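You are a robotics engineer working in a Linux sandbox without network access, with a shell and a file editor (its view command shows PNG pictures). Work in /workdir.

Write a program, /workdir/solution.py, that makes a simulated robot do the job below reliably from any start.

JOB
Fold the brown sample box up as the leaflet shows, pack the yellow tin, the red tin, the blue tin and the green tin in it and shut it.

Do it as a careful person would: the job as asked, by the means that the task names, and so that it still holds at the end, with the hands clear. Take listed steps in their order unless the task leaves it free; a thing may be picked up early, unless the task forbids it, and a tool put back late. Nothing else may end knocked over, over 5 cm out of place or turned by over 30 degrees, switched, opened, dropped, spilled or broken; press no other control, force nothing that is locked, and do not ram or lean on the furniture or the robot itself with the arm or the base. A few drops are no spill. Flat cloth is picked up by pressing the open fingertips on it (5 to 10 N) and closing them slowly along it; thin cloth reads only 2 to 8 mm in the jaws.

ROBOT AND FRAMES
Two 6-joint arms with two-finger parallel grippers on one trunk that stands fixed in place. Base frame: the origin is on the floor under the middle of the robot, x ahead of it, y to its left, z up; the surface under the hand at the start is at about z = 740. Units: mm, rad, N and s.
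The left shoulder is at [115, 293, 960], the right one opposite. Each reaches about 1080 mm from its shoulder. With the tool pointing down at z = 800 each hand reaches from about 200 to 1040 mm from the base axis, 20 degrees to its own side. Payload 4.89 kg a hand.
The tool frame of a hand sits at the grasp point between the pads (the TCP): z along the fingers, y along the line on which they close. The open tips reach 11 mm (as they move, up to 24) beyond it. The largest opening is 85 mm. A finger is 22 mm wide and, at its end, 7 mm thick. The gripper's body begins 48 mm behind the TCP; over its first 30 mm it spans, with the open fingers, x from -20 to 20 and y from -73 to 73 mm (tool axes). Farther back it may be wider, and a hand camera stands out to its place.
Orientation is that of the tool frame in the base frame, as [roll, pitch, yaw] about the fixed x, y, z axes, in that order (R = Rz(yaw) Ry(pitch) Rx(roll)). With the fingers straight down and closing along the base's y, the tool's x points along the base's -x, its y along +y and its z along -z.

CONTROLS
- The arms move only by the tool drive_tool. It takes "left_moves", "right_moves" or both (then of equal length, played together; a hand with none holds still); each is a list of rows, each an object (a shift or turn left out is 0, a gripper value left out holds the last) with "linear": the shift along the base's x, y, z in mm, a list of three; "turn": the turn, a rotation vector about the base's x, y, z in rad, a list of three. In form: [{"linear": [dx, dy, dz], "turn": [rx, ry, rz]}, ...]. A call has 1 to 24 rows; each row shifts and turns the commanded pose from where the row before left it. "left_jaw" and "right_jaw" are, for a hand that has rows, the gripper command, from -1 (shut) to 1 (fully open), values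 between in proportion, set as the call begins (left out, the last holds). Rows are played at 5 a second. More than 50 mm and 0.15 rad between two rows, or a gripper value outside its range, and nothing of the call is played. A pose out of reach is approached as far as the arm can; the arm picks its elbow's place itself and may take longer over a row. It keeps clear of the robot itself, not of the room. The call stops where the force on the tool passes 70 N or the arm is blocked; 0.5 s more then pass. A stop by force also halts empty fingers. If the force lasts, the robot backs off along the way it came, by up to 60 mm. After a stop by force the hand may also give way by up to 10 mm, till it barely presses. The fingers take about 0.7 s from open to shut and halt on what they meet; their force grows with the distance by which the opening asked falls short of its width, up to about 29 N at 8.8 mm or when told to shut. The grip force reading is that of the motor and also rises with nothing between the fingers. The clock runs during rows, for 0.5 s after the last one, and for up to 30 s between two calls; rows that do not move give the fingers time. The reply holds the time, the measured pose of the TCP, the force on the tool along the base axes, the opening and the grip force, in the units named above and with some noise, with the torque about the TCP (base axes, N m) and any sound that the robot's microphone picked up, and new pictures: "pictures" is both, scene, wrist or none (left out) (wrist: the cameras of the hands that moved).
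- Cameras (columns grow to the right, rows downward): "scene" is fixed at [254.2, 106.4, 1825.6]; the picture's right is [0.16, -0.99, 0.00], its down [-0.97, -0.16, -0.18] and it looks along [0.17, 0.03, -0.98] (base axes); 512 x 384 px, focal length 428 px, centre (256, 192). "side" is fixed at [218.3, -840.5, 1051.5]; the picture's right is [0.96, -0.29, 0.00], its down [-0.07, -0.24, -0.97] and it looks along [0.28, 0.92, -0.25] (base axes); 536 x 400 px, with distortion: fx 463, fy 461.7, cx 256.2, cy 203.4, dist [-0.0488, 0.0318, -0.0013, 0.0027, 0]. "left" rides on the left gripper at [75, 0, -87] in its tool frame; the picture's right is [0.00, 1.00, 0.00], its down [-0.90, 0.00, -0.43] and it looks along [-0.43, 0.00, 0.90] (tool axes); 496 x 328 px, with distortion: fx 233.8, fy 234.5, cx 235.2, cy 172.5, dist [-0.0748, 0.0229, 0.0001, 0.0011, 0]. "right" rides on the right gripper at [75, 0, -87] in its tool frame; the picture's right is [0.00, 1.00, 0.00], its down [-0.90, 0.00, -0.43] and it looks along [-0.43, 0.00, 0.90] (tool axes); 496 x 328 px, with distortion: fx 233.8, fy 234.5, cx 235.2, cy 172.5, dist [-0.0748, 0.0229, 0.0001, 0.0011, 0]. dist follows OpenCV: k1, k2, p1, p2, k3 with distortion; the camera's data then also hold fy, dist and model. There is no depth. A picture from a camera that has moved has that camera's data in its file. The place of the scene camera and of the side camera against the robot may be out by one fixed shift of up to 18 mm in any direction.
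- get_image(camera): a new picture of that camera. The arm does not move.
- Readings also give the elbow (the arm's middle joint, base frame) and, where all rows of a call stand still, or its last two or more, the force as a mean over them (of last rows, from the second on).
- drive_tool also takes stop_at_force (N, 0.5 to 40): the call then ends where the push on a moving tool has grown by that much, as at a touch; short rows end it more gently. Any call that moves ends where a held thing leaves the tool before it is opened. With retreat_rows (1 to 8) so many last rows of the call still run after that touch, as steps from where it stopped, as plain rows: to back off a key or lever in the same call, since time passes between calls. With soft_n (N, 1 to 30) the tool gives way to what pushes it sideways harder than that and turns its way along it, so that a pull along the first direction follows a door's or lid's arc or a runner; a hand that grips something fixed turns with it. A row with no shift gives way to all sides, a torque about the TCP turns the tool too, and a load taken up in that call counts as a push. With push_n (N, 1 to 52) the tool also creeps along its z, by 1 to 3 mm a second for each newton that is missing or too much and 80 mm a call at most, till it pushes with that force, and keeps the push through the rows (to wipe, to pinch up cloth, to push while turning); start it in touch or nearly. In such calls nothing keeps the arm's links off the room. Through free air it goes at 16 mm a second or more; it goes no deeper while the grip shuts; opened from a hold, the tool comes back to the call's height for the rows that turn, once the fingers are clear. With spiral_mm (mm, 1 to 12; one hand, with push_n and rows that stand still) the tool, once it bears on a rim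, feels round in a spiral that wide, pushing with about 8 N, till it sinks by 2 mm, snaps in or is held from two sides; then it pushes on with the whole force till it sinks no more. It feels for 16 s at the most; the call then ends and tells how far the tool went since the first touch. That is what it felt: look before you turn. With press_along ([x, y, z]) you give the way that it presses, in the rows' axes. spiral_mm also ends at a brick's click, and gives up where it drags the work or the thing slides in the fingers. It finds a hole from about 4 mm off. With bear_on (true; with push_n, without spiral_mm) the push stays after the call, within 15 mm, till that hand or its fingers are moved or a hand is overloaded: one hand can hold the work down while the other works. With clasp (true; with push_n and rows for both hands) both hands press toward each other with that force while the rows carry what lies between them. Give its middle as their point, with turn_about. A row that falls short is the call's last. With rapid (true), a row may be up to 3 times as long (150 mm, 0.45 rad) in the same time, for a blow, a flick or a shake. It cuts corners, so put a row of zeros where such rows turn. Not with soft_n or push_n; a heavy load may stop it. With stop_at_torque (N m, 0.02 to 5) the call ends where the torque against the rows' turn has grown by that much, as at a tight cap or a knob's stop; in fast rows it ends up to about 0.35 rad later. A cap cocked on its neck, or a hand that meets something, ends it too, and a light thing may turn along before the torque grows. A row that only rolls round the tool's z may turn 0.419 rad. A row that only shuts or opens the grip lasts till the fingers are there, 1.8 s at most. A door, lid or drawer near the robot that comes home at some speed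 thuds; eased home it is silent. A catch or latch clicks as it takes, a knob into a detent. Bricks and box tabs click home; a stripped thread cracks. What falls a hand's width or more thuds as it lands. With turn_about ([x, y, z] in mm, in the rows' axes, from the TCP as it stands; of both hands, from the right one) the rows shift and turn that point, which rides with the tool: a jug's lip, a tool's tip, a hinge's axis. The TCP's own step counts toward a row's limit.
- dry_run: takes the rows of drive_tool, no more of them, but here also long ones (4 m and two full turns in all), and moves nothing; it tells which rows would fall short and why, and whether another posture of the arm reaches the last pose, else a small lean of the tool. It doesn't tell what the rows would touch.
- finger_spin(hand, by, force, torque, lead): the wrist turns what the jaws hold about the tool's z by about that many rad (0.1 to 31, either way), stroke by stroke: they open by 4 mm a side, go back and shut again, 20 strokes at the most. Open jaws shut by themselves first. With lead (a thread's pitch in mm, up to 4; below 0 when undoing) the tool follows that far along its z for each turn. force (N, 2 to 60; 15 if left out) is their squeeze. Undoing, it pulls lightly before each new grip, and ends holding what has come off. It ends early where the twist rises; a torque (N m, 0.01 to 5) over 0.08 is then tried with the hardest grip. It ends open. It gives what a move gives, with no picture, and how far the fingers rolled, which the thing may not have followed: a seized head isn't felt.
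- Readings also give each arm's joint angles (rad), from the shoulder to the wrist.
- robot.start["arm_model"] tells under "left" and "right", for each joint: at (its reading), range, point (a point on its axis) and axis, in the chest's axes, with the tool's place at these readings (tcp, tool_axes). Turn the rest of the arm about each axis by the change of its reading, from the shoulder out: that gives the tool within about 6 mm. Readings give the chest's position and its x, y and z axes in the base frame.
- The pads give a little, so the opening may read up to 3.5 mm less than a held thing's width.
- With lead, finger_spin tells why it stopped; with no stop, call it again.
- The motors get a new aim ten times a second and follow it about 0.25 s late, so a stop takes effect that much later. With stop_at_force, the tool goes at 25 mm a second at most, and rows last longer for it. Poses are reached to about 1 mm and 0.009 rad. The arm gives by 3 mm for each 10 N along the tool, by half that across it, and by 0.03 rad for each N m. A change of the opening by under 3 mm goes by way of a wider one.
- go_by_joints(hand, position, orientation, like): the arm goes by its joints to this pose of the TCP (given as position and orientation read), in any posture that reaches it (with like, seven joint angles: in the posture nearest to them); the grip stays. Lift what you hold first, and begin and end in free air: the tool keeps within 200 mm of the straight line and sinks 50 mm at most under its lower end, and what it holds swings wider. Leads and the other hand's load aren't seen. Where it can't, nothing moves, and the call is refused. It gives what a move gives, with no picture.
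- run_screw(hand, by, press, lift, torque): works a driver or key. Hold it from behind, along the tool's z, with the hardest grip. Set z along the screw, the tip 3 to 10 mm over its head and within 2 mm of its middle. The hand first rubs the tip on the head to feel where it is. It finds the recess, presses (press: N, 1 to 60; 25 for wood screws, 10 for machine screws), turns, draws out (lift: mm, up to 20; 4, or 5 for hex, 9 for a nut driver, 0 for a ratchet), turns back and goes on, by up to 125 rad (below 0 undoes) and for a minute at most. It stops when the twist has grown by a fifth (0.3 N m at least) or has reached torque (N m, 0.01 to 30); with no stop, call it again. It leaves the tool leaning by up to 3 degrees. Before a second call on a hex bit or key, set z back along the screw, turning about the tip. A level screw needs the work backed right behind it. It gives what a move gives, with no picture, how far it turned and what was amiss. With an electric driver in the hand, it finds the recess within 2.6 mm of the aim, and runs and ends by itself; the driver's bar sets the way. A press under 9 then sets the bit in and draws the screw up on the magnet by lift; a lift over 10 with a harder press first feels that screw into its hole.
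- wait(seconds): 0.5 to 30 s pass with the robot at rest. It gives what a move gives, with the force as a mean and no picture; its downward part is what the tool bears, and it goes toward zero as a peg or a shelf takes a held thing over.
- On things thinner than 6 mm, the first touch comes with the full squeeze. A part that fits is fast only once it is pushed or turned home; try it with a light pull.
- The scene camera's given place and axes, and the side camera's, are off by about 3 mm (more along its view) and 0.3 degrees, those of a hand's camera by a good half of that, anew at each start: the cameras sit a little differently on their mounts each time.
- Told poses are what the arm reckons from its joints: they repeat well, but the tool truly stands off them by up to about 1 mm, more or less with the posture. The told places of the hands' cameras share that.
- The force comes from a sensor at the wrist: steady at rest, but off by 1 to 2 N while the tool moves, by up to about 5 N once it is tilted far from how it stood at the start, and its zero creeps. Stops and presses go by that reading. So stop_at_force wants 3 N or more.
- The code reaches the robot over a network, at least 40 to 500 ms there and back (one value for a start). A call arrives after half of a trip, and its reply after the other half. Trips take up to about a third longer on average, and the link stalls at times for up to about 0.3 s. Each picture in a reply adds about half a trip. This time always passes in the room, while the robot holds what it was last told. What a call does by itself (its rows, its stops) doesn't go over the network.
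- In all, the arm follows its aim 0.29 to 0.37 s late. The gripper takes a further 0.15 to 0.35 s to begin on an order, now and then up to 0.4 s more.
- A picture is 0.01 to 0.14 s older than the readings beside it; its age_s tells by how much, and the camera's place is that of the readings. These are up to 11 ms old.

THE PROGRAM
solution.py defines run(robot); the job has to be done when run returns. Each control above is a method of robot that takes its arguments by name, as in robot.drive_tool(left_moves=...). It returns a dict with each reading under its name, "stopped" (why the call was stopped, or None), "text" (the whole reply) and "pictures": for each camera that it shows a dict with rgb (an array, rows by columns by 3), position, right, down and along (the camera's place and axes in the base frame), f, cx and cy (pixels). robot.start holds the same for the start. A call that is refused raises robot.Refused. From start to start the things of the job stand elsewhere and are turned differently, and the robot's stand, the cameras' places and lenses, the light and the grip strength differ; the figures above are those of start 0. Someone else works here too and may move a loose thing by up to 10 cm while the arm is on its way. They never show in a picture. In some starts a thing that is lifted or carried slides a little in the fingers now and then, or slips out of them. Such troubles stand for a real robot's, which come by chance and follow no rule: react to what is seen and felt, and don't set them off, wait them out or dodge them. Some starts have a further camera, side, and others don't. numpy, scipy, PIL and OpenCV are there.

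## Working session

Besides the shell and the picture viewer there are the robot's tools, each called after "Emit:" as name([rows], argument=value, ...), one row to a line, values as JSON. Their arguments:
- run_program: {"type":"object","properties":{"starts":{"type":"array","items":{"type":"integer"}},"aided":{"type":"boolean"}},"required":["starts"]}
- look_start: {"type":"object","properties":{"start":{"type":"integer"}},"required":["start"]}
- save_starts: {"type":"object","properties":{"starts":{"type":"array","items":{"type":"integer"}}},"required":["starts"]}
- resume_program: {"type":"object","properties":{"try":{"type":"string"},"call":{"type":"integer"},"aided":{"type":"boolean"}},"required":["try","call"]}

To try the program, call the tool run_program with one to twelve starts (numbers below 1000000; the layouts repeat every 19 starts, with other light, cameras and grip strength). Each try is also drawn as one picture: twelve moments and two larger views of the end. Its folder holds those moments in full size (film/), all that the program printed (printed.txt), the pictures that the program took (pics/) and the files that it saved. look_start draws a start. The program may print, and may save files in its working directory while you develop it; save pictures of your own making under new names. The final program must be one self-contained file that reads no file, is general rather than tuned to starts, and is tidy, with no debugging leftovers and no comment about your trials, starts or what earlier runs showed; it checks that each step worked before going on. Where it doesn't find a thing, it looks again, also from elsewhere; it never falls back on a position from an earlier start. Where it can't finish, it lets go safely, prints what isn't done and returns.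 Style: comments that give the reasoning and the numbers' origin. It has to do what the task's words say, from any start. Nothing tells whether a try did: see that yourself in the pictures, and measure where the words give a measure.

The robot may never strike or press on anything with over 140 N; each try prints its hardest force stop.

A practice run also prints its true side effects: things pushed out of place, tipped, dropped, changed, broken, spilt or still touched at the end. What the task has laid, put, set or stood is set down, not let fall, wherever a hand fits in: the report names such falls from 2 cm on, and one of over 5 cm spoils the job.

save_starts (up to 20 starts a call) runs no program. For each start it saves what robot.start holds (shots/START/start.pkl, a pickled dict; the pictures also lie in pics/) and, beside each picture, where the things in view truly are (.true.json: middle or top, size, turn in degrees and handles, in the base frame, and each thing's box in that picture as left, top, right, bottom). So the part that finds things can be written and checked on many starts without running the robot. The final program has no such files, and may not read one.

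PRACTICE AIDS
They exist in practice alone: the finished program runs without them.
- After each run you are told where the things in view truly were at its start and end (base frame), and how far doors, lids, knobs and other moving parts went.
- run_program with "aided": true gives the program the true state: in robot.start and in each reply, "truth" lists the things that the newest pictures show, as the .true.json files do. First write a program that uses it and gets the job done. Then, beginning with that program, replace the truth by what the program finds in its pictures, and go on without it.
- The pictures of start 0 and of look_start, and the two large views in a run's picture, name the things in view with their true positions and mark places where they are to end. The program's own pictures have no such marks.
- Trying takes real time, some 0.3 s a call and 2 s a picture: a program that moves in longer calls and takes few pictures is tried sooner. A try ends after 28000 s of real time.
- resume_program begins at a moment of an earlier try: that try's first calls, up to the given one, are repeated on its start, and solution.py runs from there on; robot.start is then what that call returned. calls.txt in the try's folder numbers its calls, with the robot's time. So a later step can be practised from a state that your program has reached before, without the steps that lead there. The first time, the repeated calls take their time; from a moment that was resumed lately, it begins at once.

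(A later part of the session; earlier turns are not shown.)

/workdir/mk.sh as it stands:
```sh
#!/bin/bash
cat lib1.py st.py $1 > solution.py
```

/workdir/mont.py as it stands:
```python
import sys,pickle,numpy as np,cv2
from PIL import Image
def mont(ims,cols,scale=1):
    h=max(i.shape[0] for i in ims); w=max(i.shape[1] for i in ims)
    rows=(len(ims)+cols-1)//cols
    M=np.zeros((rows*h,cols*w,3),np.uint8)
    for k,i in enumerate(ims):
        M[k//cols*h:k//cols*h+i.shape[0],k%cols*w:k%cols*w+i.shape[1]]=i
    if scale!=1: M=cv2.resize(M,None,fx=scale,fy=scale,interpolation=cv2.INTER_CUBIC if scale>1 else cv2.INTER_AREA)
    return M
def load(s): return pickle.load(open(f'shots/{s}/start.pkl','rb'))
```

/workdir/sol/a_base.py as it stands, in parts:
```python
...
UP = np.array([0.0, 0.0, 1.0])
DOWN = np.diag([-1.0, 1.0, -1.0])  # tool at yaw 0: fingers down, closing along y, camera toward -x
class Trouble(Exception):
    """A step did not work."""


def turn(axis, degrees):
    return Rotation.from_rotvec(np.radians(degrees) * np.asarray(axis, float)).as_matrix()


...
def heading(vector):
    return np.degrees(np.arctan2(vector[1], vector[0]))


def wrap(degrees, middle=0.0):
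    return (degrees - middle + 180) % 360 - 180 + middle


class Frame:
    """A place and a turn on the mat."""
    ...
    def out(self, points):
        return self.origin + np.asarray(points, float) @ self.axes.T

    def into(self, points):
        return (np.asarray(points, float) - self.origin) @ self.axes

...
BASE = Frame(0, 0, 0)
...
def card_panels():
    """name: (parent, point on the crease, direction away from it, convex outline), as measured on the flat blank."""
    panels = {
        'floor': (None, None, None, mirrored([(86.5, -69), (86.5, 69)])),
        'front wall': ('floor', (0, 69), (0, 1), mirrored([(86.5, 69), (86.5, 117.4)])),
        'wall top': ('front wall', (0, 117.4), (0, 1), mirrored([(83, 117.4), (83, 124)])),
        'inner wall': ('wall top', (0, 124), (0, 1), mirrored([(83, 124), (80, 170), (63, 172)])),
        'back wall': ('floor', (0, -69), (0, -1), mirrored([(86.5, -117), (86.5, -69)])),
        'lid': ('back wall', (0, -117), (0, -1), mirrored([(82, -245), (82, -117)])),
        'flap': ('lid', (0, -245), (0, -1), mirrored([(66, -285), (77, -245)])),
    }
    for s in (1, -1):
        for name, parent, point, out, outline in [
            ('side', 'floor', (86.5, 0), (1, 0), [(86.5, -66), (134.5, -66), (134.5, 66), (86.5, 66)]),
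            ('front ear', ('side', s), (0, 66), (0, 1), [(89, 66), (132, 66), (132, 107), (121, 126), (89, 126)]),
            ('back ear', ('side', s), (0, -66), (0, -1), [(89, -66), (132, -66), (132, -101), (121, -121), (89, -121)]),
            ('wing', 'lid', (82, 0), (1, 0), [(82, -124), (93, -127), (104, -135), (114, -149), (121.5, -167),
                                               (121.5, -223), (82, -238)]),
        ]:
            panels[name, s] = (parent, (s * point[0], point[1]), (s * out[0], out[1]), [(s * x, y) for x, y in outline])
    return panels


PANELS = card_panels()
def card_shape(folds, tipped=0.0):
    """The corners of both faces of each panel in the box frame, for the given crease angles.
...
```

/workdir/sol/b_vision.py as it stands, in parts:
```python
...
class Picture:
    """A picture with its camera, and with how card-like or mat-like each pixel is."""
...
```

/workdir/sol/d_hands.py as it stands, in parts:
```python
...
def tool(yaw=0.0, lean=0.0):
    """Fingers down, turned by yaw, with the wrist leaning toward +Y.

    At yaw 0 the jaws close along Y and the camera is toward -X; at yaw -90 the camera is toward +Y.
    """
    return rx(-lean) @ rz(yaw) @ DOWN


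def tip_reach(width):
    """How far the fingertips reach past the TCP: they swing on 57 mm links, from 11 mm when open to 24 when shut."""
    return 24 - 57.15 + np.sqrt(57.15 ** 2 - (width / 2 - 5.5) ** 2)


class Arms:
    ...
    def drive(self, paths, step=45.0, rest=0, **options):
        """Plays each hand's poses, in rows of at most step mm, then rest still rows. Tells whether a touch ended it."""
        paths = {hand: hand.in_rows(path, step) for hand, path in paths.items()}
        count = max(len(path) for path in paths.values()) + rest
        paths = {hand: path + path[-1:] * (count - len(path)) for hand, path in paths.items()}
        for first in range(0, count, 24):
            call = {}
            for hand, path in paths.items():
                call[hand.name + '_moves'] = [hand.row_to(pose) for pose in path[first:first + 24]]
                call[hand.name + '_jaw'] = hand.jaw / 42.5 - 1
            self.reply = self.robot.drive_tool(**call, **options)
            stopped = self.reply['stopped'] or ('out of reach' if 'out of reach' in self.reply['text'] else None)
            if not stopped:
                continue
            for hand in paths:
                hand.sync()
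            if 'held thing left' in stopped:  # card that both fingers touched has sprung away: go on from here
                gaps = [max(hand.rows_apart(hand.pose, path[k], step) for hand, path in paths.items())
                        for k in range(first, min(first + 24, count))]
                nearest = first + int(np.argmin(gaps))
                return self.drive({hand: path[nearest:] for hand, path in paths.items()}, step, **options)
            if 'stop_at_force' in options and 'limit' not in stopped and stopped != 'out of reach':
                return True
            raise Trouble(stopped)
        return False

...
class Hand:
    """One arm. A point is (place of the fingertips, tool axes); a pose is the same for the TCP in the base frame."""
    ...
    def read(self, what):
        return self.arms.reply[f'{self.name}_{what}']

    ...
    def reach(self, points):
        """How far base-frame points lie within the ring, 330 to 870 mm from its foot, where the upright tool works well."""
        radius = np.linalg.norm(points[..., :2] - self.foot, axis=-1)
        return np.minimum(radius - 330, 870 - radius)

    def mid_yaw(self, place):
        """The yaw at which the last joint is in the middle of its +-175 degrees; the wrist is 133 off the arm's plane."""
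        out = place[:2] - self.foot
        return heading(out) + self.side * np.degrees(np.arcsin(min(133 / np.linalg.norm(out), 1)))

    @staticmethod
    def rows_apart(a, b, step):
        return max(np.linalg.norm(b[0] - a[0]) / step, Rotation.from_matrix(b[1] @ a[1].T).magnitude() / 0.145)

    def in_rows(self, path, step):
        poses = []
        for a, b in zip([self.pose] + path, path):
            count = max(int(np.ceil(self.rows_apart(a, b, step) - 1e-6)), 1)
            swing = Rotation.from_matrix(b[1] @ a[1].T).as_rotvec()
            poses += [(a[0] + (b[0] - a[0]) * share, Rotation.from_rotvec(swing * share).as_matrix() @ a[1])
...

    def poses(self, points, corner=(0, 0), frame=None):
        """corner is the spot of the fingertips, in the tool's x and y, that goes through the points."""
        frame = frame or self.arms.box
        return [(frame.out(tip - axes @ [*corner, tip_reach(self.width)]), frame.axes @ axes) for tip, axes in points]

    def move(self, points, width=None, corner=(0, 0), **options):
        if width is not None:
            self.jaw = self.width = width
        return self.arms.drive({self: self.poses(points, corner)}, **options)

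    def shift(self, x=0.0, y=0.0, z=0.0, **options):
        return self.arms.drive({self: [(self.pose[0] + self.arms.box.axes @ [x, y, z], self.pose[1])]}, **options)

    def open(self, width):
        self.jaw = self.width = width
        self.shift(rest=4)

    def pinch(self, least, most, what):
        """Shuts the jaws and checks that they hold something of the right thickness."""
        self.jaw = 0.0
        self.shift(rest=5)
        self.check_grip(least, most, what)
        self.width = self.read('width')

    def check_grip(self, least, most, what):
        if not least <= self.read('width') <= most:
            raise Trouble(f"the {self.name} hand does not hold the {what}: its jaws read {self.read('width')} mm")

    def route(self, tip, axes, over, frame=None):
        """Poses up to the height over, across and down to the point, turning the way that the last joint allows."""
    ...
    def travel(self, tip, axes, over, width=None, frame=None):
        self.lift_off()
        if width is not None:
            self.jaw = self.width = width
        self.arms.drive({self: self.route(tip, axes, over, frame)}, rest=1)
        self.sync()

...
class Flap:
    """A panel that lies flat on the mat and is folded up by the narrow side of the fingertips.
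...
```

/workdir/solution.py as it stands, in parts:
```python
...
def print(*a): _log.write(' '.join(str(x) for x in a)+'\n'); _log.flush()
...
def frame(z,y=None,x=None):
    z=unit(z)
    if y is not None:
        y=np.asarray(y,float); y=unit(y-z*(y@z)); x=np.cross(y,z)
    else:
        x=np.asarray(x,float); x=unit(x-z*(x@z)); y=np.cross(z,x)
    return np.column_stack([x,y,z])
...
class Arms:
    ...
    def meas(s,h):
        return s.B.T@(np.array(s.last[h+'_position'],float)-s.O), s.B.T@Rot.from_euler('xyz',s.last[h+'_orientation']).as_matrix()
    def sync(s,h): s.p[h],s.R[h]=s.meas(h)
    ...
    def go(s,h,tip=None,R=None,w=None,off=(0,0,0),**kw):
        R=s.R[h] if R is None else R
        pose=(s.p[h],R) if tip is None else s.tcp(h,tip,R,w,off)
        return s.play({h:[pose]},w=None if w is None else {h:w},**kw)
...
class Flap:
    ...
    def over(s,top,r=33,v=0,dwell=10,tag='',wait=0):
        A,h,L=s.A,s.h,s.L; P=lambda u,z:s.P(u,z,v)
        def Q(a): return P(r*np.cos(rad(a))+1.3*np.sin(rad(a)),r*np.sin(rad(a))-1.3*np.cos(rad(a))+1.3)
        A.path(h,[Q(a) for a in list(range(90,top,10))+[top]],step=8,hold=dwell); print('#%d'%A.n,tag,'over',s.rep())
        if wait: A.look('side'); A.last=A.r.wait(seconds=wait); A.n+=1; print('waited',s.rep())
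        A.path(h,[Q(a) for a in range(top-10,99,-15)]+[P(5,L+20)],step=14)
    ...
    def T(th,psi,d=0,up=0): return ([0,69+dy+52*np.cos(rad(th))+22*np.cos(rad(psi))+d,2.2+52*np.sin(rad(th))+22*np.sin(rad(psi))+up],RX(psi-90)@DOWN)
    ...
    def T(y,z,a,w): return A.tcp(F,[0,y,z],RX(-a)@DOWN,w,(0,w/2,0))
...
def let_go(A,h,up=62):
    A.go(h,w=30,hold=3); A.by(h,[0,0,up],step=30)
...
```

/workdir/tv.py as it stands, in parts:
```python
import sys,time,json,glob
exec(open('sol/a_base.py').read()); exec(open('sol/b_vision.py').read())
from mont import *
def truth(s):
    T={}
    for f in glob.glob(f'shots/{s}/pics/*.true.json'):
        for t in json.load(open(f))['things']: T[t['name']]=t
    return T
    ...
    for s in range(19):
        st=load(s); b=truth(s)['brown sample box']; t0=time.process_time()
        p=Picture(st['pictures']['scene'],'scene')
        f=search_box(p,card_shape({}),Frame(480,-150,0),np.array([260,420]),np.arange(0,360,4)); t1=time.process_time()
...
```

```bash
cd /workdir
cat > ed.py <<'E'
def rep(f,*pairs):
    p='/workdir/sol/'+f; s=open(p).read()
    for a,b in zip(pairs[::2],pairs[1::2]):
        assert s.count(a)==1,(s.count(a),a); s=s.replace(a,b)
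    open(p,'w').write(s)
def between(f,a,b,new):
    p='/workdir/sol/'+f; s=open(p).read(); assert s.count(a)==1,(s.count(a),a); i=s.index(a); j=s.index(b,i+len(a)) if b else len(s)
    open(p,'w').write(s[:i]+new+s[j:])
E
python - <<'E'
from ed import *
rep('a_base.py','''    """A step did not work."""
''','''    """A step did not work."""


class Lost(Trouble):
    """The box is not where it was."""
''')
rep('d_hands.py',"def poses(self, points, corner=(0, 0), frame=None):","def poses(self, points, corner=(0, 0), frame=None, width=None):",
"tip_reach(self.width)]), frame.axes @ axes) for tip, axes in points]","tip_reach(width or self.width)]), frame.axes @ axes) for tip, axes in points]",
"    def move(self, points, width=None, corner=(0, 0), **options):","    def move(self, points, width=None, **options):","self.poses(points, corner)}","self.poses(points)}",
'''    @staticmethod
    def rows_apart''','''    def possible_yaw(self, yaw, tip):
        """The yaw nearest to the given one that the last joint allows there, with 7 degrees to spare."""
        middle = self.mid_yaw(self.arms.box.out(tip)) - self.arms.box.angle
        return middle + np.clip(wrap(yaw - middle), -168, 168)

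    @staticmethod
    def rows_apart''')
rep('e_job.py',"self.folds, self.tipped = {}, False","self.folds, self.tipped = dict.fromkeys(PANELS, 0.0), False",
"('back wall' in self.folds and not self.packed)","int(self.folds['back wall'] > 15 and not self.packed)",
"self.folds.get('front wall', 0)","self.folds['front wall']",
"raise Trouble('the box is not seen where it was')","raise Lost('the box is not seen where it was')",
"""        self.drive({hand: hand.route(np.array([470, y, 300]), tool(), 300, BASE) for hand, y in zip(self.hands, (330, -560))}, rest=1)
        pictures = [self.picture(camera) for camera in ('scene', 'left', 'right')]
        self.box = self.search(pictures)
""","        pictures = self.search()\n",
'''    def search(self, pictures):
        """The box's frame, sought all over the bench and at any turn."""
''','''    def search(self):
        """Seeks the box all over the bench and at any turn, with the hands aside. Gives the pictures taken."""
        self.drive({hand: hand.route(np.array([470, y, 300]), tool(), 300, BASE) for hand, y in zip(self.hands, (280, -520))}, rest=1)
        pictures = [self.picture(camera) for camera in ('scene', 'left', 'right')]
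''',"                return fit.frame\n","                self.box = fit.frame\n                return pictures\n",
"""                    self.let_go()
                except""","""                    self.let_go()
                    if isinstance(trouble, Lost):
                        self.search()
                except""",
"""        # The camera goes on the outer side, away from the holding hand; 170 is as far as the right wrist turns.
        flap = Flap(worker, (s * 82, -183), (s, 0), 39.5, tool(170 if s > 0 else 0))
""","""        yaw = worker.possible_yaw(90 + 90 * s, [s * 100, -190, 0])  # the camera on the outer side, clear of the other hand
        flap = Flap(worker, (s * 82, -183), (s, 0), 39.5, tool(yaw))
""","np.array([0, -294, 135])","np.array([0, -284, 135])")
between('e_job.py',"        def go(width, stations","        self.folds.update({'front wall': 90","""        def go(jaw, stations, **options):
            \"\"\"A station is Y and z of the outer fingertip, the tool's lean and the opening that the jaws will have.\"\"\"
            hand.jaw = hand.width = jaw
            self.drive({hand: [hand.poses([(np.array([0, y, z]), tool(0, lean))], (0, width / 2), width=width)[0]
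                               for y, z, lean, width in stations]}, **options)

        hand.travel(np.array([0, 170, 120]), tool(0, 35), self.over(), width=60)
        go(60, [(190, 50, 60, 60)])
        go(60, [(165, 14, 60, 60), (120, 14, 60, 60), (85, 26, 60, 60), (70, 33, 60, 60), (70, 33, 58, 46)], step=8)
        go(46, [(70, 33, 58, 46), (70, 33, 52, 46), (70, 33, 46, 34)], rest=2)
        go(34, [(70, 32, lean, 34) for lean in (44, 37, 30, 23)], step=6, rest=2)
        go(34, [(70, 30, lean, 34) for lean in (15, 7, 0)] + [(70, 22, 0, 34)], step=6, rest=2)
        go(24, [(70, 20, 0, 26), (70, 15, 0, 24)], rest=3)
""")
E
cat > mock.py <<'E'
# kinematic smoke test: no physics, vision stubbed; checks rows, reach ring and joint 6
import sys,os,inspect
from mont import load
import tv
os.makedirs('/tmp/mk',exist_ok=True)
src=''.join(open('/workdir/sol/'+f).read() for f in sorted(os.listdir('/workdir/sol')) if f[0] in'abcde')
exec(compile(src,'solution.py','exec'))
class R:
    class Refused(Exception): pass
    def __init__(s,st): s.start=st; s.r=dict(st); s.t=0; s.n=0; s.pics=0; s.worst={}; s.q6={}; s.name=''
    def drive_tool(s,**k):
        r=s.r=dict(s.r); r['stopped']=None; r['text']='click'; s.n+=1; fn=[f.function for f in inspect.stack(0)]
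        for h in s.job.hands:
            rows=k.get(h.name+'_moves')
            if not rows: continue
            assert 1<=len(rows)<=24 and -1<=k[h.name+'_jaw']<=1
            p=np.array(r[h.name+'_position'],float); M=Rotation.from_euler('xyz',r[h.name+'_orientation'])
            for row in rows:
                assert np.linalg.norm(row['linear'])<=50 and np.linalg.norm(row['turn'])<=.15,row
                p=p+row['linear']; M=Rotation.from_rotvec(row['turn'])*M
                if 'stop_at_force' in k and p[2]<740+tip_reach(h.width)+.5: break
                A=M.as_matrix(); w=p-236*A[:,2]; m=h.reach(w)
                ac=np.cross(-UP,A[:,2]); ln=ac/max(np.linalg.norm(ac),1e-9)*np.arccos(np.clip(-A[2,2],-1,1)); yaw=heading((Rotation.from_rotvec(-ln).as_matrix()@A@DOWN)[:,0])
                q=s.q6[h.name]=wrap(yaw-h.mid_yaw(w),s.q6.get(h.name,0))
                if m<-8: key=(s.name,h.name[0],'r'); s.worst[key]=max(s.worst.get(key,0),round(-m)); 
                if abs(q)>171: s.worst[(s.name,h.name[0],'q6')]=round(q)
            r[h.name+'_position']=p.tolist(); r[h.name+'_orientation']=M.as_euler('xyz').tolist()
            w=(k[h.name+'_jaw']+1)*42.5
            r[h.name+'_width']=w if w>0 else 40 if 'pack_tin' in fn else 9.5 if s.job.folds['inner wall']>80 and 'fold_ear' not in fn else 3
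            if 'bear_on' in k: r[h.name+'_still pressing with']=30
        s.t+=len(rows or k['left_moves'])*.2+.9
        if 'stop_at_force' in k: r['stopped']='the force changed by as much'
        return r
    def wait(s,seconds): s.t+=seconds; return s.r
    def get_image(s,camera): s.pics+=1; return s.start
def main(n):
    st=load(n); T=tv.truth(n); b=T['brown sample box']; r=R(st); job=Job(r); r.job=job
    true=Frame(*b['centre'][:2],b['yaw']+180)
    def survey():
        job.box=true; job.search_=None
        job.mat=Mat([Picture(st['pictures'][c],c) for c in('scene','left','right')],true,card_shape({}))
    job.survey=survey; job.look=lambda *a:(job.picture('left'),0)[1]; job.picture=lambda c:r.get_image(c)
    job.tins_in=lambda *a:{c:np.array([*T[c+' tin']['centre'][:2],740]) for c in TIN_HUES}
    Flap.push=lambda s:10; Hand.force=lambda s:np.array([5,5,5.]); o=''
    for name,step in job.steps():
        r.name=name.replace('fold the ',''); step()
        if 'room' in name: S=FRONT_STAGE if 'front' in name else BACK_STAGE; o+=' -> (%.0f %.0f %.0f) m%.0f'%(job.box.x,job.box.y,job.box.angle,S.margin(job,job.box.origin[:2],job.box.angle))
        if name=='find the blank': o='%d (%.0f %.0f %.0f) first %d'%(n,true.x,true.y,true.angle,job.first_side())
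    print(o,'t%.0f calls %d pics %d'%(r.t,r.n,r.pics),r.worst)
for n in map(int,sys.argv[1:] or range(19)): main(n)
E
python mock.py 2>&1 | cut -c1-260
```

```text
0 (468 -100 -7) first 1 -> (468 -100 -7) m25 -> (460 -90 5) m25 t695 calls 263 pics 45 {}
1 (547 -184 -31) first -1 -> (510 -255 10) m20 -> (495 -140 5) m26 t713 calls 271 pics 47 {}
2 (352 -148 146) first -1 -> (400 -150 5) m25 -> (390 -50 5) m25 t717 calls 270 pics 47 {('first side up', 'r', 'r'): 13, ('make room for the front', 'r', 'r'): 25, ('pack the green tin', 'l', 'r'): 19}
3 (570 -190 9) first -1 -> (550 -190 -10) m18 -> (525 -125 5) m25 t715 calls 271 pics 47 {}
4 (498 -213 33) first 1 -> (525 -210 10) m20 -> (505 -65 5) m25 t718 calls 271 pics 47 {}
5 (555 -56 15) first -1 -> (525 -80 10) m25 -> (515 -75 5) m25 t715 calls 271 pics 47 {}
6 (482 -109 -19) first 1 -> (495 -135 10) m25 -> (490 -80 10) m25 t710 calls 271 pics 47 {}
7 (417 -208 -28) first 1 -> (485 -210 -10) m25 -> (465 -140 10) m27 t716 calls 271 pics 47 {}
8 (425 -185 -4) first 1 -> (505 -185 -10) m25 -> (485 -145 5) m26 t714 calls 271 pics 47 {}
9 (501 -57 7) first -1 -> (470 -80 -10) m25 -> (455 -35 5) m25 t703 calls 269 pics 47 {('pack the yellow tin', 'l', 'r'): 19}
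10 (425 -120 32) first 1 -> (445 -120 -5) m25 -> (445 -80 5) m25 t714 calls 271 pics 47 {('pack the yellow tin', 'l', 'r'): 53}
11 (557 -168 4) first 1 -> (557 -168 4) m20 -> (530 -120 5) m25 t698 calls 263 pics 45 {}
12 (352 -167 -4) first 1 -> (430 -200 10) m10 -> (415 -95 5) m15 t709 calls 271 pics 47 {}
13 (496 -197 16) first 1 -> (515 -215 10) m25 -> (495 -140 5) m26 t719 calls 271 pics 47 {}
14 (391 -167 -21) first 1 -> (405 -165 5) m25 -> (400 -60 5) m25 t699 calls 269 pics 47 {('pack the green tin', 'l', 'r'): 16}
15 (391 -80 29) first 1 -> (405 -80 0) m25 -> (405 -40 5) m25 t705 calls 269 pics 47 {('pack the yellow tin', 'l', 'r'): 76, ('pack the red tin', 'l', 'r'): 30}
16 (518 -197 23) first 1 -> (545 -200 10) m25 -> (525 -125 5) m25 t720 calls 271 pics 47 {}
17 (489 -264 -16) first 1 -> (555 -205 10) m25 -> (530 -120 5) m25 t717 calls 271 pics 47 {}
18 (437 -200 -3) first 1 -> (510 -220 5) m25 -> (500 -105 5) m26 t711 calls 271 pics 47 {}
```

```bash
cd /workdir; python - <<'E'
from ed import *
between('e_job.py',"    def pack_tin(self","    # ------------------------------------------------------------ shutting",'''    def tin_grip(self, place, others):
        """The tool's yaw and lean for a tin: clear of its neighbours, and leaning out where it stands near the arm's foot."""
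        out = place[:2] - self.left.foot
        lean = np.degrees(np.arcsin(np.clip((350 - np.linalg.norm(out)) / 260, 0, 0.4)))  # the wrist is 260 from the tips

        def room(yaw):
            fingers = [place + side * rz(yaw)[:, 1] for side in (-34, 34)]
            return min([np.linalg.norm(finger - other) for finger in fingers for other in others] + [36])

        yaw = max(heading(out) + np.array([0, -30, 30, -60, 60, -90]), key=room)
        return rz(yaw - self.box.angle + 90) @ tool(-90, -lean), lean

    def pack_tin(self, colour, slot):
        hand = self.left
        place = self.seek_tin(colour)
        for _ in range(3):
            hand.travel(self.box.into(place) + 100 * UP, self.tin_grip(place, [])[0], 100, width=56)
            tins = self.tins_in(self.picture('left'), place, 150)
            if colour not in tins:
                raise Trouble(f'the {colour} tin is not where it was seen')
            place, expected = tins.pop(colour), place
            if np.linalg.norm(place - expected) < 25:
                break
        axes, lean = self.tin_grip(place, tins.values())
        low = 13 + 11 * sin(lean)
        at = self.box.into(place) + rz(0) @ axes[:, 2] * [4, 4, 0]
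        hand.move([(at + z * UP, axes) for z in (60, 34)], step=25, rest=1)
        hand.move([(at + low * UP, axes)], step=5, stop_at_force=8)
        hand.pinch(34, 44, f'{colour} tin')
        hand.travel(np.array([*slot, low + 60]), tool(-90, -lean), low + 60)
        hand.check_grip(34, 44, f'{colour} tin')
        hand.shift(z=-46, step=20, rest=2)
        hand.touch(24, "box's floor")
        hand.open(50)
        hand.shift(z=90, step=30)
        self.packed[colour] = slot
        self.view(hand)

''')
rep('e_job.py',"self.box.into(place) + rz(0) @ axes[:, 2] * [4, 4, 0]","self.box.into(place)")
E
python mock.py 15 10 2 2>&1 | cut -c1-260; ./mk dev 99 1
```

```text
15 (391 -80 29) first 1 -> (405 -80 0) m25 -> (405 -40 5) m25 t711 calls 273 pics 47 {}
10 (425 -120 32) first 1 -> (445 -120 -5) m25 -> (445 -80 5) m25 t719 calls 275 pics 47 {}
2 (352 -148 146) first -1 -> (400 -150 5) m25 -> (390 -50 5) m25 t724 calls 274 pics 47 {('first side up', 'r', 'r'): 13, ('make room for the front', 'r', 'r'): 25}
1263 solution.py
```

Emit:
run_program(starts=[0,1,2,7,15,17], aided=true)

```text
start 0: the program ran to its end; ended at 761 s after 377 calls; force stops 0; side effects: none; picture: runs/031_start0/film.png
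truly, at the start (base frame, mm): brown sample box middle [468.0, -100.0, 741.0], turned 173.0 degrees; yellow tin middle [343.0, 262.0, 754.0], turned -122.0 degrees; brown sample box inside top [468.0, -101.0, 743.0], turned 173.0 degrees; red tin middle [413.0, 264.0, 754.0], turned -108.0 degrees; blue tin middle [478.0, 234.0, 754.0], turned -94.0 degrees; green tin middle [548.0, 235.0, 754.0], turned -80.0 degrees; brown sample box left front ear middle [590.0, -19.0, 741.0], turned to -0.0 degrees (shut 90.0, open 0.0); brown sample box front wall middle [480.0, -7.0, 741.0], turned to -0.0 degrees (shut 90.0, open 0.0); brown sample box wall top middle [483.0, 20.0, 741.0], turned to -0.0 degrees (shut 90.0, open 0.0); brown sample box left side middle [578.0, -113.0, 741.0], turned to 0.0 degrees (shut 90.0, open 0.0); brown sample box inner wall middle [487.0, 47.0, 741.0], turned to 0.0 degrees (shut 90.0, open 0.0); sample box leaflet middle [805.0, -105.0, 873.0], turned -83.0 degrees; brown sample box left back ear middle [566.0, -205.0, 741.0], turned to 0.0 degrees (shut 90.0, open 0.0); brown sample box right front ear middle [370.0, 9.0, 741.0], turned to -0.0 degrees (shut 90.0, open 0.0); brown sample box back wall middle [457.0, -192.0, 741.0], turned to -0.0 degrees (shut 90.0, open 0.0); brown sample box right side middle [358.0, -86.0, 741.0], turned to 0.0 degrees (shut 90.0, open 0.0)
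truly, at the end (base frame, mm): brown sample box middle [457.0, -98.0, 741.0], turned -174.0 degrees; yellow tin middle [491.0, -121.0, 753.0], turned -177.0 degrees; brown sample box inside top [458.0, -100.0, 743.0], turned -174.0 degrees; red tin middle [413.0, 264.0, 754.0], turned -108.0 degrees; blue tin middle [478.0, 234.0, 754.0], turned -94.0 degrees; green tin middle [548.0, 235.0, 754.0], turned -80.0 degrees; brown sample box lid flap middle [481.0, -308.0, 864.0], turned to 58.1 degrees (shut 90.0, open 0.0); brown sample box right lid wing middle [395.0, -258.0, 824.0], turned to 97.7 degrees (shut 90.0, open 0.0); brown sample box lid middle [475.0, -257.0, 807.0], turned to -1.1 degrees (shut 90.0, open 0.0); brown sample box left lid wing middle [554.0, -240.0, 824.0], turned to 97.8 degrees (shut 90.0, open 0.0); sample tray middle [446.0, 249.0, 744.0], turned -102.0 degrees; brown sample box wall top middle [450.0, -33.0, 790.0], turned to 82.1 degrees (shut 90.0, open 0.0); brown sample box back wall middle [467.0, -186.0, 756.0], turned to 36.6 degrees (shut 90.0, open 0.0); brown sample box front wall middle [450.0, -29.0, 766.0], turned to 89.5 degrees (shut 90.0, open 0.0); brown sample box inner wall middle [450.0, -37.0, 767.0], turned to 96.9 degrees (shut 90.0, open 0.0); brown sample box right back ear middle [405.0, -171.0, 766.0], turned to 88.8 degrees (shut 90.0, open 0.0)
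truly, parts that move: brown sample box left front ear turns from 90 (shut) to 0 (open) degrees: -0 at the start, -12.5 to 160.2 on the way, 89.6 at the end; brown sample box front wall turns from 90 (shut) to 0 (open) degrees: -0 at the start, -0.1 to 91.7 on the way, 89.5 at the end; brown sample box wall top turns from 90 (shut) to 0 (open) degrees: -0 at the start, -0 to 97.7 on the way, 82.1 at the end; brown sample box left side turns from 90 (shut) to 0 (open) degrees: 0 at the start, 0 to 140.5 on the way, 90.2 at the end; brown sample box inner wall turns from 90 (shut) to 0 (open) degrees: 0 at the start, 0 to 108.8 on the way, 96.9 at the end; brown sample box left back ear turns from 90 (shut) to 0 (open) degrees: 0 at the start, -12.5 to 159.1 on the way, 88.8 at the end; brown sample box right front ear turns from 90 (shut) to 0 (open) degrees: -0 at the start, -13.8 to 160.2 on the way, 89.6 at the end; brown sample box back wall turns from 90 (shut) to 0 (open) degrees: -0 at the start, -0.6 to 90.8 on the way, 36.6 at the end
Trying to fold the second side up: the edge slipped off the fingers
Trying to fold the second side up: the edge slipped off the fingers
Trying to pack the yellow tin: the box is not seen where it was
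Trying to pack the yellow tin: the yellow tin is not to be seen
Trying to pack the yellow tin: the yellow tin is not to be seen
Not done: pack the yellow tin

start 1: the program ran to its end; ended at 515 s after 224 calls; force stops 0; side effects: none; picture: runs/031_start1/film.png
truly, at the start (base frame, mm): brown sample box middle [547.0, -184.0, 741.0], turned 149.0 degrees; yellow tin middle [632.0, 115.0, 754.0], turned 82.0 degrees; brown sample box inside top [547.0, -186.0, 743.0], turned 149.0 degrees; red tin middle [567.0, 85.0, 754.0], turned 96.0 degrees; blue tin middle [496.0, 87.0, 754.0], turned 110.0 degrees; green tin middle [432.0, 58.0, 754.0], turned 124.0 degrees; checked towel middle [776.0, 143.0, 760.0], its own corners [[819.0, 24.0, 741.0], [868.0, 79.0, 741.0], [669.0, 241.0, 743.0], [787.0, 135.0, 785.0]], 22% lying open; brown sample box back wall middle [500.0, -264.0, 741.0], turned to -0.0 degrees (shut 90.0, open 0.0); brown sample box left back ear middle [595.0, -320.0, 741.0], turned to 0.0 degrees (shut 90.0, open 0.0); brown sample box left side middle [643.0, -240.0, 741.0], turned to 0.0 degrees (shut 90.0, open 0.0); sample tray middle [532.0, 86.0, 744.0], turned 102.0 degrees; brown sample box lid middle [455.0, -340.0, 741.0], turned to 0.0 degrees (shut 90.0, open 0.0); brown sample box left lid wing middle [540.0, -394.0, 741.0], turned to 0.0 degrees (shut 90.0, open 0.0); brown sample box front wall middle [595.0, -104.0, 741.0], turned to -0.0 degrees (shut 90.0, open 0.0); brown sample box right back ear middle [405.0, -208.0, 741.0], turned to 0.0 degrees (shut 90.0, open 0.0); brown sample box left front ear middle [691.0, -158.0, 741.0], turned to -0.0 degrees (shut 90.0, open 0.0)
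truly, at the end (base frame, mm): brown sample box middle [506.0, -255.0, 741.0], turned 178.0 degrees; yellow tin middle [632.0, 115.0, 754.0], turned 82.0 degrees; brown sample box inside top [506.0, -257.0, 743.0], turned 178.0 degrees; red tin middle [567.0, 85.0, 754.0], turned 96.0 degrees; blue tin middle [496.0, 87.0, 754.0], turned 110.0 degrees; green tin middle [432.0, 58.0, 754.0], turned 124.0 degrees; brown sample box lid flap middle [497.0, -520.0, 742.0], turned to -0.0 degrees (shut 90.0, open 0.0); brown sample box lid middle [500.0, -436.0, 742.0], turned to 0.0 degrees (shut 90.0, open 0.0); brown sample box right lid wing middle [400.0, -435.0, 742.0], turned to -0.0 degrees (shut 90.0, open 0.0); sample tray middle [532.0, 86.0, 744.0], turned 102.0 degrees; brown sample box right back ear middle [413.0, -344.0, 765.0], turned to -0.5 degrees (shut 90.0, open 0.0); brown sample box wall top middle [510.0, -154.0, 781.0], turned to 30.5 degrees (shut 90.0, open 0.0); brown sample box left lid wing middle [600.0, -443.0, 742.0], turned to 0.0 degrees (shut 90.0, open 0.0); brown sample box back wall middle [503.0, -348.0, 741.0], turned to 0.0 degrees (shut 90.0, open 0.0); brown sample box inner wall middle [509.0, -174.0, 795.0], turned to 72.7 degrees (shut 90.0, open 0.0); brown sample box left back ear middle [592.0, -351.0, 765.0], turned to -0.5 degrees (shut 90.0, open 0.0)
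truly, parts that move: brown sample box back wall turns from 90 (shut) to 0 (open) degrees: -0 at the start, -0.5 to 1.9 on the way, 0 at the end; brown sample box left back ear turns from 90 (shut) to 0 (open) degrees: 0 at the start, -13.8 to 0.2 on the way, -0.5 at the end; brown sample box left side turns from 90 (shut) to 0 (open) degrees: 0 at the start, 0 to 141.2 on the way, 84.1 at the end; brown sample box lid turns from 90 (shut) to 0 (open) degrees: 0 at the start, -0.4 to 0.2 on the way, 0 at the end; brown sample box left lid wing turns from 90 (shut) to 0 (open) degrees: 0 at the start, 0 to 0.1 on the way, 0 at the end; brown sample box front wall turns from 90 (shut) to 0 (open) degrees: -0 at the start, -0.1 to 91.9 on the way, 49 at the end; brown sample box right back ear turns from 90 (shut) to 0 (open) degrees: 0 at the start, -9.6 to 0.1 on the way, -0.5 at the end; brown sample box left front ear turns from 90 (shut) to 0 (open) degrees: -0 at the start, -13.9 to 160.4 on the way, 89.9 at the end
Trying to roll the inner wall over: the tabs have not clicked into their slots
Trying to roll the inner wall over: the left hand does not hold the finished front wall: its jaws read 28.5 mm
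Trying to roll the inner wall over: the tabs have not clicked into their slots
Not done: roll the inner wall over

start 2: the program ran to its end; ended at 239 s after 110 calls; force stops 0; side effects: none; picture: runs/031_start2/film.png
truly, at the start (base frame, mm): brown sample box middle [352.0, -148.0, 741.0], turned -34.0 degrees; yellow tin middle [527.0, 253.0, 754.0], turned 67.0 degrees; brown sample box inside top [353.0, -146.0, 743.0], turned -34.0 degrees; red tin middle [457.0, 240.0, 754.0], turned 81.0 degrees; blue tin middle [389.0, 260.0, 754.0], turned 95.0 degrees; green tin middle [319.0, 248.0, 754.0], turned 109.0 degrees; sample box leaflet middle [690.0, -124.0, 873.0], turned -89.0 degrees; brown sample box right lid wing middle [538.0, -51.0, 741.0], turned to 0.0 degrees (shut 90.0, open 0.0); brown sample box right back ear middle [495.0, -133.0, 741.0], turned to 0.0 degrees (shut 90.0, open 0.0); brown sample box lid middle [453.0, 3.0, 741.0], turned to 0.0 degrees (shut 90.0, open 0.0); brown sample box lid flap middle [500.0, 72.0, 741.0], turned to 0.0 degrees (shut 90.0, open 0.0); brown sample box back wall middle [404.0, -70.0, 741.0], turned to -0.0 degrees (shut 90.0, open 0.0); brown sample box right side middle [443.0, -210.0, 741.0], turned to 0.0 degrees (shut 90.0, open 0.0); checked towel middle [676.0, 243.0, 760.0], its own corners [[719.0, 124.0, 741.0], [768.0, 179.0, 741.0], [569.0, 341.0, 743.0], [687.0, 235.0, 785.0]], 22% lying open; sample tray middle [423.0, 250.0, 744.0], turned 87.0 degrees; brown sample box left lid wing middle [372.0, 61.0, 741.0], turned to 0.0 degrees (shut 90.0, open 0.0)
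truly, at the end (base frame, mm): brown sample box middle [352.0, -148.0, 741.0], turned -34.0 degrees; yellow tin middle [527.0, 253.0, 754.0], turned 67.0 degrees; brown sample box inside top [353.0, -147.0, 743.0], turned -34.0 degrees; red tin middle [457.0, 240.0, 754.0], turned 81.0 degrees; blue tin middle [389.0, 260.0, 754.0], turned 95.0 degrees; green tin middle [319.0, 248.0, 754.0], turned 109.0 degrees; sample tray middle [423.0, 250.0, 744.0], turned 87.0 degrees; yellow t-shirt middle [661.0, -480.0, 775.0], its own corners (two of the hem, then the upper outer ends) [[742.0, -485.0, 742.0], [666.0, -503.0, 741.0], [645.0, -382.0, 741.0], [722.0, -553.0, 743.0]], the middle of its top edge [569.0, -427.0, 742.0], 17% lying open; blue sieve middle [485.0, -677.0, 755.0], turned -120.0 degrees; checked towel middle [676.0, 243.0, 760.0], its own corners [[719.0, 124.0, 741.0], [768.0, 179.0, 741.0], [569.0, 341.0, 743.0], [687.0, 235.0, 785.0]], 22% lying open; black sieve middle [590.0, -677.0, 755.0], turned -52.0 degrees; brown sample box lid flap middle [501.0, 71.0, 742.0], turned to -0.0 degrees (shut 90.0, open 0.0); brown sample box right front ear middle [376.0, -278.0, 765.0], turned to -8.6 degrees (shut 90.0, open 0.0); brown sample box left lid wing middle [373.0, 60.0, 742.0], turned to -0.0 degrees (shut 90.0, open 0.0); brown sample box lid middle [454.0, 2.0, 742.0], turned to -0.0 degrees (shut 90.0, open 0.0); brown sample box right side middle [425.0, -198.0, 766.0], turned to 85.5 degrees (shut 90.0, open 0.0)
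truly, parts that move: brown sample box right lid wing turns from 90 (shut) to 0 (open) degrees: 0 at the start, 0 to 0 on the way, -0 at the end; brown sample box right back ear turns from 90 (shut) to 0 (open) degrees: 0 at the start, -20.7 to 0.1 on the way, -8.5 at the end; brown sample box lid turns from 90 (shut) to 0 (open) degrees: 0 at the start, -0.1 to 0 on the way, -0 at the end; brown sample box lid flap turns from 90 (shut) to 0 (open) degrees: 0 at the start, 0 to 0 on the way, -0 at the end; brown sample box back wall turns from 90 (shut) to 0 (open) degrees: -0 at the start, -0 to 0.2 on the way, 0 at the end; brown sample box right side turns from 90 (shut) to 0 (open) degrees: 0 at the start, 0 to 143.5 on the way, 85.5 at the end; brown sample box left lid wing turns from 90 (shut) to 0 (open) degrees: 0 at the start, 0 to 0 on the way, -0 at the end; brown sample box right front ear turns from 90 (shut) to 0 (open) degrees: -0 at the start, -20.7 to -0 on the way, -8.6 at the end
Trying to fold the first side up: the box is not seen where it was
Trying to fold the first side up: the box is not seen where it was
Trying to fold the first side up: the box is not seen where it was
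Not done: fold the first side up

start 7: the program ran to its end; ended at 154 s after 64 calls; force stops 0; side effects: none; picture: runs/031_start7/film.png
truly, at the start (base frame, mm): brown sample box middle [417.0, -208.0, 741.0], turned 152.0 degrees; yellow tin middle [373.0, 172.0, 754.0], turned -122.0 degrees; brown sample box inside top [416.0, -209.0, 743.0], turned 152.0 degrees; red tin middle [444.0, 174.0, 754.0], turned -108.0 degrees; blue tin middle [508.0, 144.0, 754.0], turned -94.0 degrees; green tin middle [579.0, 145.0, 754.0], turned -80.0 degrees; brown sample box left front ear middle [559.0, -175.0, 741.0], turned to -0.0 degrees (shut 90.0, open 0.0); brown sample box left side middle [515.0, -259.0, 741.0], turned to -0.0 degrees (shut 90.0, open 0.0); brown sample box front wall middle [460.0, -125.0, 741.0], turned to -0.0 degrees (shut 90.0, open 0.0); brown sample box wall top middle [473.0, -101.0, 741.0], turned to -0.0 degrees (shut 90.0, open 0.0); brown sample box inner wall middle [486.0, -77.0, 741.0], turned to -0.0 degrees (shut 90.0, open 0.0); brown sample box left back ear middle [472.0, -341.0, 741.0], turned to 0.0 degrees (shut 90.0, open 0.0); sample tray middle [476.0, 159.0, 744.0], turned -102.0 degrees; brown sample box back wall middle [374.0, -290.0, 741.0], turned to -0.0 degrees (shut 90.0, open 0.0); checked towel middle [776.0, 143.0, 760.0], its own corners [[819.0, 24.0, 741.0], [868.0, 79.0, 741.0], [669.0, 241.0, 743.0], [787.0, 135.0, 785.0]], 22% lying open; brown sample box right front ear middle [363.0, -72.0, 741.0], turned to -0.0 degrees (shut 90.0, open 0.0)
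truly, at the end (base frame, mm): brown sample box middle [417.0, -208.0, 741.0], turned 152.0 degrees; yellow tin middle [373.0, 172.0, 754.0], turned -122.0 degrees; brown sample box inside top [416.0, -209.0, 743.0], turned 152.0 degrees; red tin middle [444.0, 174.0, 754.0], turned -108.0 degrees; blue tin middle [508.0, 144.0, 754.0], turned -94.0 degrees; green tin middle [579.0, 145.0, 754.0], turned -80.0 degrees; brown sample box left lid wing middle [420.0, -417.0, 741.0], turned to 0.0 degrees (shut 90.0, open 0.0); sample tray middle [476.0, 159.0, 744.0], turned -102.0 degrees; brown sample box inner wall middle [486.0, -77.0, 741.0], turned to -0.0 degrees (shut 90.0, open 0.0); brown sample box left back ear middle [472.0, -341.0, 741.0], turned to 0.0 degrees (shut 90.0, open 0.0); brown sample box wall top middle [473.0, -101.0, 741.0], turned to -0.0 degrees (shut 90.0, open 0.0); brown sample box right front ear middle [363.0, -72.0, 741.0], turned to -0.0 degrees (shut 90.0, open 0.0); brown sample box front wall middle [460.0, -125.0, 741.0], turned to -0.0 degrees (shut 90.0, open 0.0); brown sample box lid middle [333.0, -368.0, 741.0], turned to -0.0 degrees (shut 90.0, open 0.0); brown sample box lid flap middle [294.0, -442.0, 741.0], turned to 0.0 degrees (shut 90.0, open 0.0); brown sample box back wall middle [374.0, -290.0, 741.0], turned to -0.0 degrees (shut 90.0, open 0.0)
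truly, parts that move: brown sample box left front ear turns from 90 (shut) to 0 (open) degrees: -0 at the start, -0 to -0 on the way, -0 at the end; brown sample box left side turns from 90 (shut) to 0 (open) degrees: -0 at the start, -0 to -0 on the way, -0 at the end; brown sample box front wall turns from 90 (shut) to 0 (open) degrees: -0 at the start, -0 to -0 on the way, -0 at the end; brown sample box wall top turns from 90 (shut) to 0 (open) degrees: -0 at the start, -0 to -0 on the way, -0 at the end; brown sample box inner wall turns from 90 (shut) to 0 (open) degrees: -0 at the start, -0 to -0 on the way, -0 at the end; brown sample box left back ear turns from 90 (shut) to 0 (open) degrees: 0 at the start, 0 to 0 on the way, 0 at the end; brown sample box back wall turns from 90 (shut) to 0 (open) degrees: -0 at the start, -0 to -0 on the way, -0 at the end; brown sample box right front ear turns from 90 (shut) to 0 (open) degrees: -0 at the start, -0 to -0 on the way, -0 at the end
Trying to find the blank: the blank is not seen clearly
Trying to find the blank: the blank is not seen clearly
Trying to find the blank: the blank is not seen clearly
Not done: find the blank

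start 15: the program ran to its end; ended at 484 s after 216 calls; force stops 0; side effects: none; picture: runs/031_start15/film.png
truly, at the start (base frame, mm): brown sample box middle [391.0, -80.0, 741.0], turned -151.0 degrees; yellow tin middle [250.0, 252.0, 754.0], turned -109.0 degrees; brown sample box inside top [392.0, -82.0, 743.0], turned -151.0 degrees; red tin middle [319.0, 269.0, 754.0], turned -95.0 degrees; blue tin middle [388.0, 254.0, 754.0], turned -81.0 degrees; green tin middle [457.0, 271.0, 754.0], turned -67.0 degrees; sample box leaflet middle [761.0, -119.0, 873.0], turned -102.0 degrees; brown sample box left back ear middle [533.0, -109.0, 741.0], turned to 0.0 degrees (shut 90.0, open 0.0); brown sample box left lid wing middle [567.0, -194.0, 741.0], turned to 0.0 degrees (shut 90.0, open 0.0); brown sample box left side middle [488.0, -27.0, 741.0], turned to 0.0 degrees (shut 90.0, open 0.0); brown sample box back wall middle [436.0, -162.0, 741.0], turned to -0.0 degrees (shut 90.0, open 0.0); brown sample box lid middle [478.0, -239.0, 741.0], turned to -0.0 degrees (shut 90.0, open 0.0); sample tray middle [354.0, 261.0, 744.0], turned -89.0 degrees; brown sample box left front ear middle [443.0, 56.0, 741.0], turned to -0.0 degrees (shut 90.0, open 0.0); checked towel middle [676.0, 243.0, 760.0], its own corners [[719.0, 124.0, 741.0], [768.0, 179.0, 741.0], [569.0, 341.0, 743.0], [687.0, 235.0, 785.0]], 22% lying open; brown sample box lid flap middle [518.0, -313.0, 741.0], turned to 0.0 degrees (shut 90.0, open 0.0)
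truly, at the end (base frame, mm): brown sample box middle [413.0, -82.0, 741.0], turned 168.0 degrees; yellow tin middle [250.0, 252.0, 754.0], turned -109.0 degrees; brown sample box inside top [413.0, -84.0, 743.0], turned 168.0 degrees; red tin middle [319.0, 269.0, 754.0], turned -95.0 degrees; blue tin middle [388.0, 254.0, 754.0], turned -81.0 degrees; green tin middle [457.0, 271.0, 754.0], turned -67.0 degrees; brown sample box left lid wing middle [474.0, -283.0, 742.0], turned to 0.0 degrees (shut 90.0, open 0.0); brown sample box left back ear middle [482.0, -191.0, 765.0], turned to -0.5 degrees (shut 90.0, open 0.0); brown sample box lid middle [377.0, -260.0, 742.0], turned to -0.1 degrees (shut 90.0, open 0.0); brown sample box lid flap middle [360.0, -341.0, 742.0], turned to -0.0 degrees (shut 90.0, open 0.0); brown sample box wall top middle [434.0, 19.0, 780.0], turned to 34.0 degrees (shut 90.0, open 0.0); sample tray middle [354.0, 261.0, 744.0], turned -89.0 degrees; brown sample box inner wall middle [430.0, 1.0, 796.0], turned to 64.5 degrees (shut 90.0, open 0.0); brown sample box back wall middle [395.0, -173.0, 742.0], turned to 0.1 degrees (shut 90.0, open 0.0); brown sample box front wall middle [431.0, 2.0, 759.0], turned to 45.9 degrees (shut 90.0, open 0.0); brown sample box left front ear middle [485.0, -30.0, 769.0], turned to 91.1 degrees (shut 90.0, open 0.0)
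truly, parts that move: brown sample box left back ear turns from 90 (shut) to 0 (open) degrees: 0 at the start, -11.7 to 0 on the way, -0.5 at the end; brown sample box left lid wing turns from 90 (shut) to 0 (open) degrees: 0 at the start, 0 to 0 on the way, 0 at the end; brown sample box left side turns from 90 (shut) to 0 (open) degrees: 0 at the start, 0 to 140.2 on the way, 83.4 at the end; brown sample box back wall turns from 90 (shut) to 0 (open) degrees: -0 at the start, -0.6 to 2 on the way, 0.1 at the end; brown sample box lid turns from 90 (shut) to 0 (open) degrees: -0 at the start, -0.4 to 0.2 on the way, -0.1 at the end; brown sample box left front ear turns from 90 (shut) to 0 (open) degrees: -0 at the start, -11.8 to 161.3 on the way, 91.1 at the end; brown sample box lid flap turns from 90 (shut) to 0 (open) degrees: 0 at the start, 0 to 0 on the way, -0 at the end; brown sample box right lid wing turns from 90 (shut) to 0 (open) degrees: 0 at the start, 0 to 0.2 on the way, 0.2 at the end
Trying to roll the inner wall over: the tabs have not clicked into their slots
Trying to roll the inner wall over: the left hand does not hold the finished front wall: its jaws read 34.7 mm
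Trying to roll the inner wall over: the left hand does not hold the finished front wall: its jaws read 34.7 mm
Not done: roll the inner wall over

start 17: the program ran to its end; ended at 185 s after 84 calls; force stops 0; side effects: none; picture: runs/031_start17/film.png
truly, at the start (base frame, mm): brown sample box middle [489.0, -264.0, 741.0], turned 164.0 degrees; yellow tin middle [610.0, 207.0, 754.0], turned 67.0 degrees; brown sample box inside top [488.0, -265.0, 743.0], turned 164.0 degrees; red tin middle [540.0, 195.0, 754.0], turned 81.0 degrees; blue tin middle [472.0, 216.0, 754.0], turned 95.0 degrees; green tin middle [402.0, 204.0, 754.0], turned 109.0 degrees; brown sample box left side middle [595.0, -295.0, 741.0], turned to -0.0 degrees (shut 90.0, open 0.0); brown sample box left front ear middle [621.0, -204.0, 741.0], turned to -0.0 degrees (shut 90.0, open 0.0); sample box leaflet middle [915.0, -174.0, 873.0], turned -99.0 degrees; sample tray middle [506.0, 206.0, 744.0], turned 87.0 degrees; brown sample box left back ear middle [569.0, -384.0, 741.0], turned to 0.0 degrees (shut 90.0, open 0.0); yellow t-shirt middle [811.0, -530.0, 775.0], its own corners (two of the hem, then the upper outer ends) [[892.0, -534.0, 742.0], [816.0, -553.0, 741.0], [795.0, -431.0, 741.0], [872.0, -603.0, 743.0]], the middle of its top edge [720.0, -477.0, 742.0], 17% lying open; brown sample box left lid wing middle [533.0, -469.0, 741.0], turned to 0.0 degrees (shut 90.0, open 0.0); brown sample box front wall middle [515.0, -174.0, 741.0], turned to -0.0 degrees (shut 90.0, open 0.0); brown sample box wall top middle [523.0, -148.0, 741.0], turned to -0.0 degrees (shut 90.0, open 0.0); brown sample box back wall middle [463.0, -353.0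, 741.0], turned to -0.0 degrees (shut 90.0, open 0.0)
truly, at the end (base frame, mm): brown sample box middle [489.0, -264.0, 741.0], turned 164.0 degrees; yellow tin middle [610.0, 207.0, 754.0], turned 67.0 degrees; brown sample box inside top [489.0, -266.0, 743.0], turned 164.0 degrees; red tin middle [540.0, 195.0, 754.0], turned 81.0 degrees; blue tin middle [472.0, 216.0, 754.0], turned 95.0 degrees; green tin middle [402.0, 204.0, 754.0], turned 109.0 degrees; brown sample box lid flap middle [414.0, -518.0, 741.0], turned to -0.0 degrees (shut 90.0, open 0.0); brown sample box left lid wing middle [533.0, -469.0, 742.0], turned to -0.0 degrees (shut 90.0, open 0.0); sample tray middle [506.0, 206.0, 744.0], turned 87.0 degrees; brown sample box lid middle [438.0, -438.0, 742.0], turned to -0.0 degrees (shut 90.0, open 0.0); brown sample box left back ear middle [549.0, -378.0, 765.0], turned to -0.9 degrees (shut 90.0, open 0.0); brown sample box back wall middle [463.0, -353.0, 742.0], turned to 0.0 degrees (shut 90.0, open 0.0); brown sample box right lid wing middle [341.0, -412.0, 742.0], turned to 0.0 degrees (shut 90.0, open 0.0); brown sample box left side middle [575.0, -289.0, 766.0], turned to 83.6 degrees (shut 90.0, open 0.0); brown sample box right back ear middle [357.0, -322.0, 742.0], turned to 0.0 degrees (shut 90.0, open 0.0); blue sieve middle [635.0, -727.0, 755.0], turned -120.0 degrees
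truly, parts that move: brown sample box left side turns from 90 (shut) to 0 (open) degrees: -0 at the start, -0 to 140.9 on the way, 83.6 at the end; brown sample box left front ear turns from 90 (shut) to 0 (open) degrees: -0 at the start, -13.2 to -0 on the way, -0.8 at the end; brown sample box left back ear turns from 90 (shut) to 0 (open) degrees: 0 at the start, -13.2 to 0 on the way, -0.9 at the end; brown sample box left lid wing turns from 90 (shut) to 0 (open) degrees: 0 at the start, 0 to 0 on the way, -0 at the end; brown sample box front wall turns from 90 (shut) to 0 (open) degrees: -0 at the start, -0 to 0.1 on the way, 0.1 at the end; brown sample box wall top turns from 90 (shut) to 0 (open) degrees: -0 at the start, -0 to -0 on the way, -0 at the end; brown sample box back wall turns from 90 (shut) to 0 (open) degrees: -0 at the start, -0 to -0 on the way, 0 at the end; brown sample box lid flap turns from 90 (shut) to 0 (open) degrees: 0 at the start, 0 to 0 on the way, -0 at the end
Trying to fold the first side up: the box is not seen where it was
Trying to fold the first side up: the box is not seen where it was
Trying to fold the first side up: the box is not seen where it was
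Not done: fold the first side up
```

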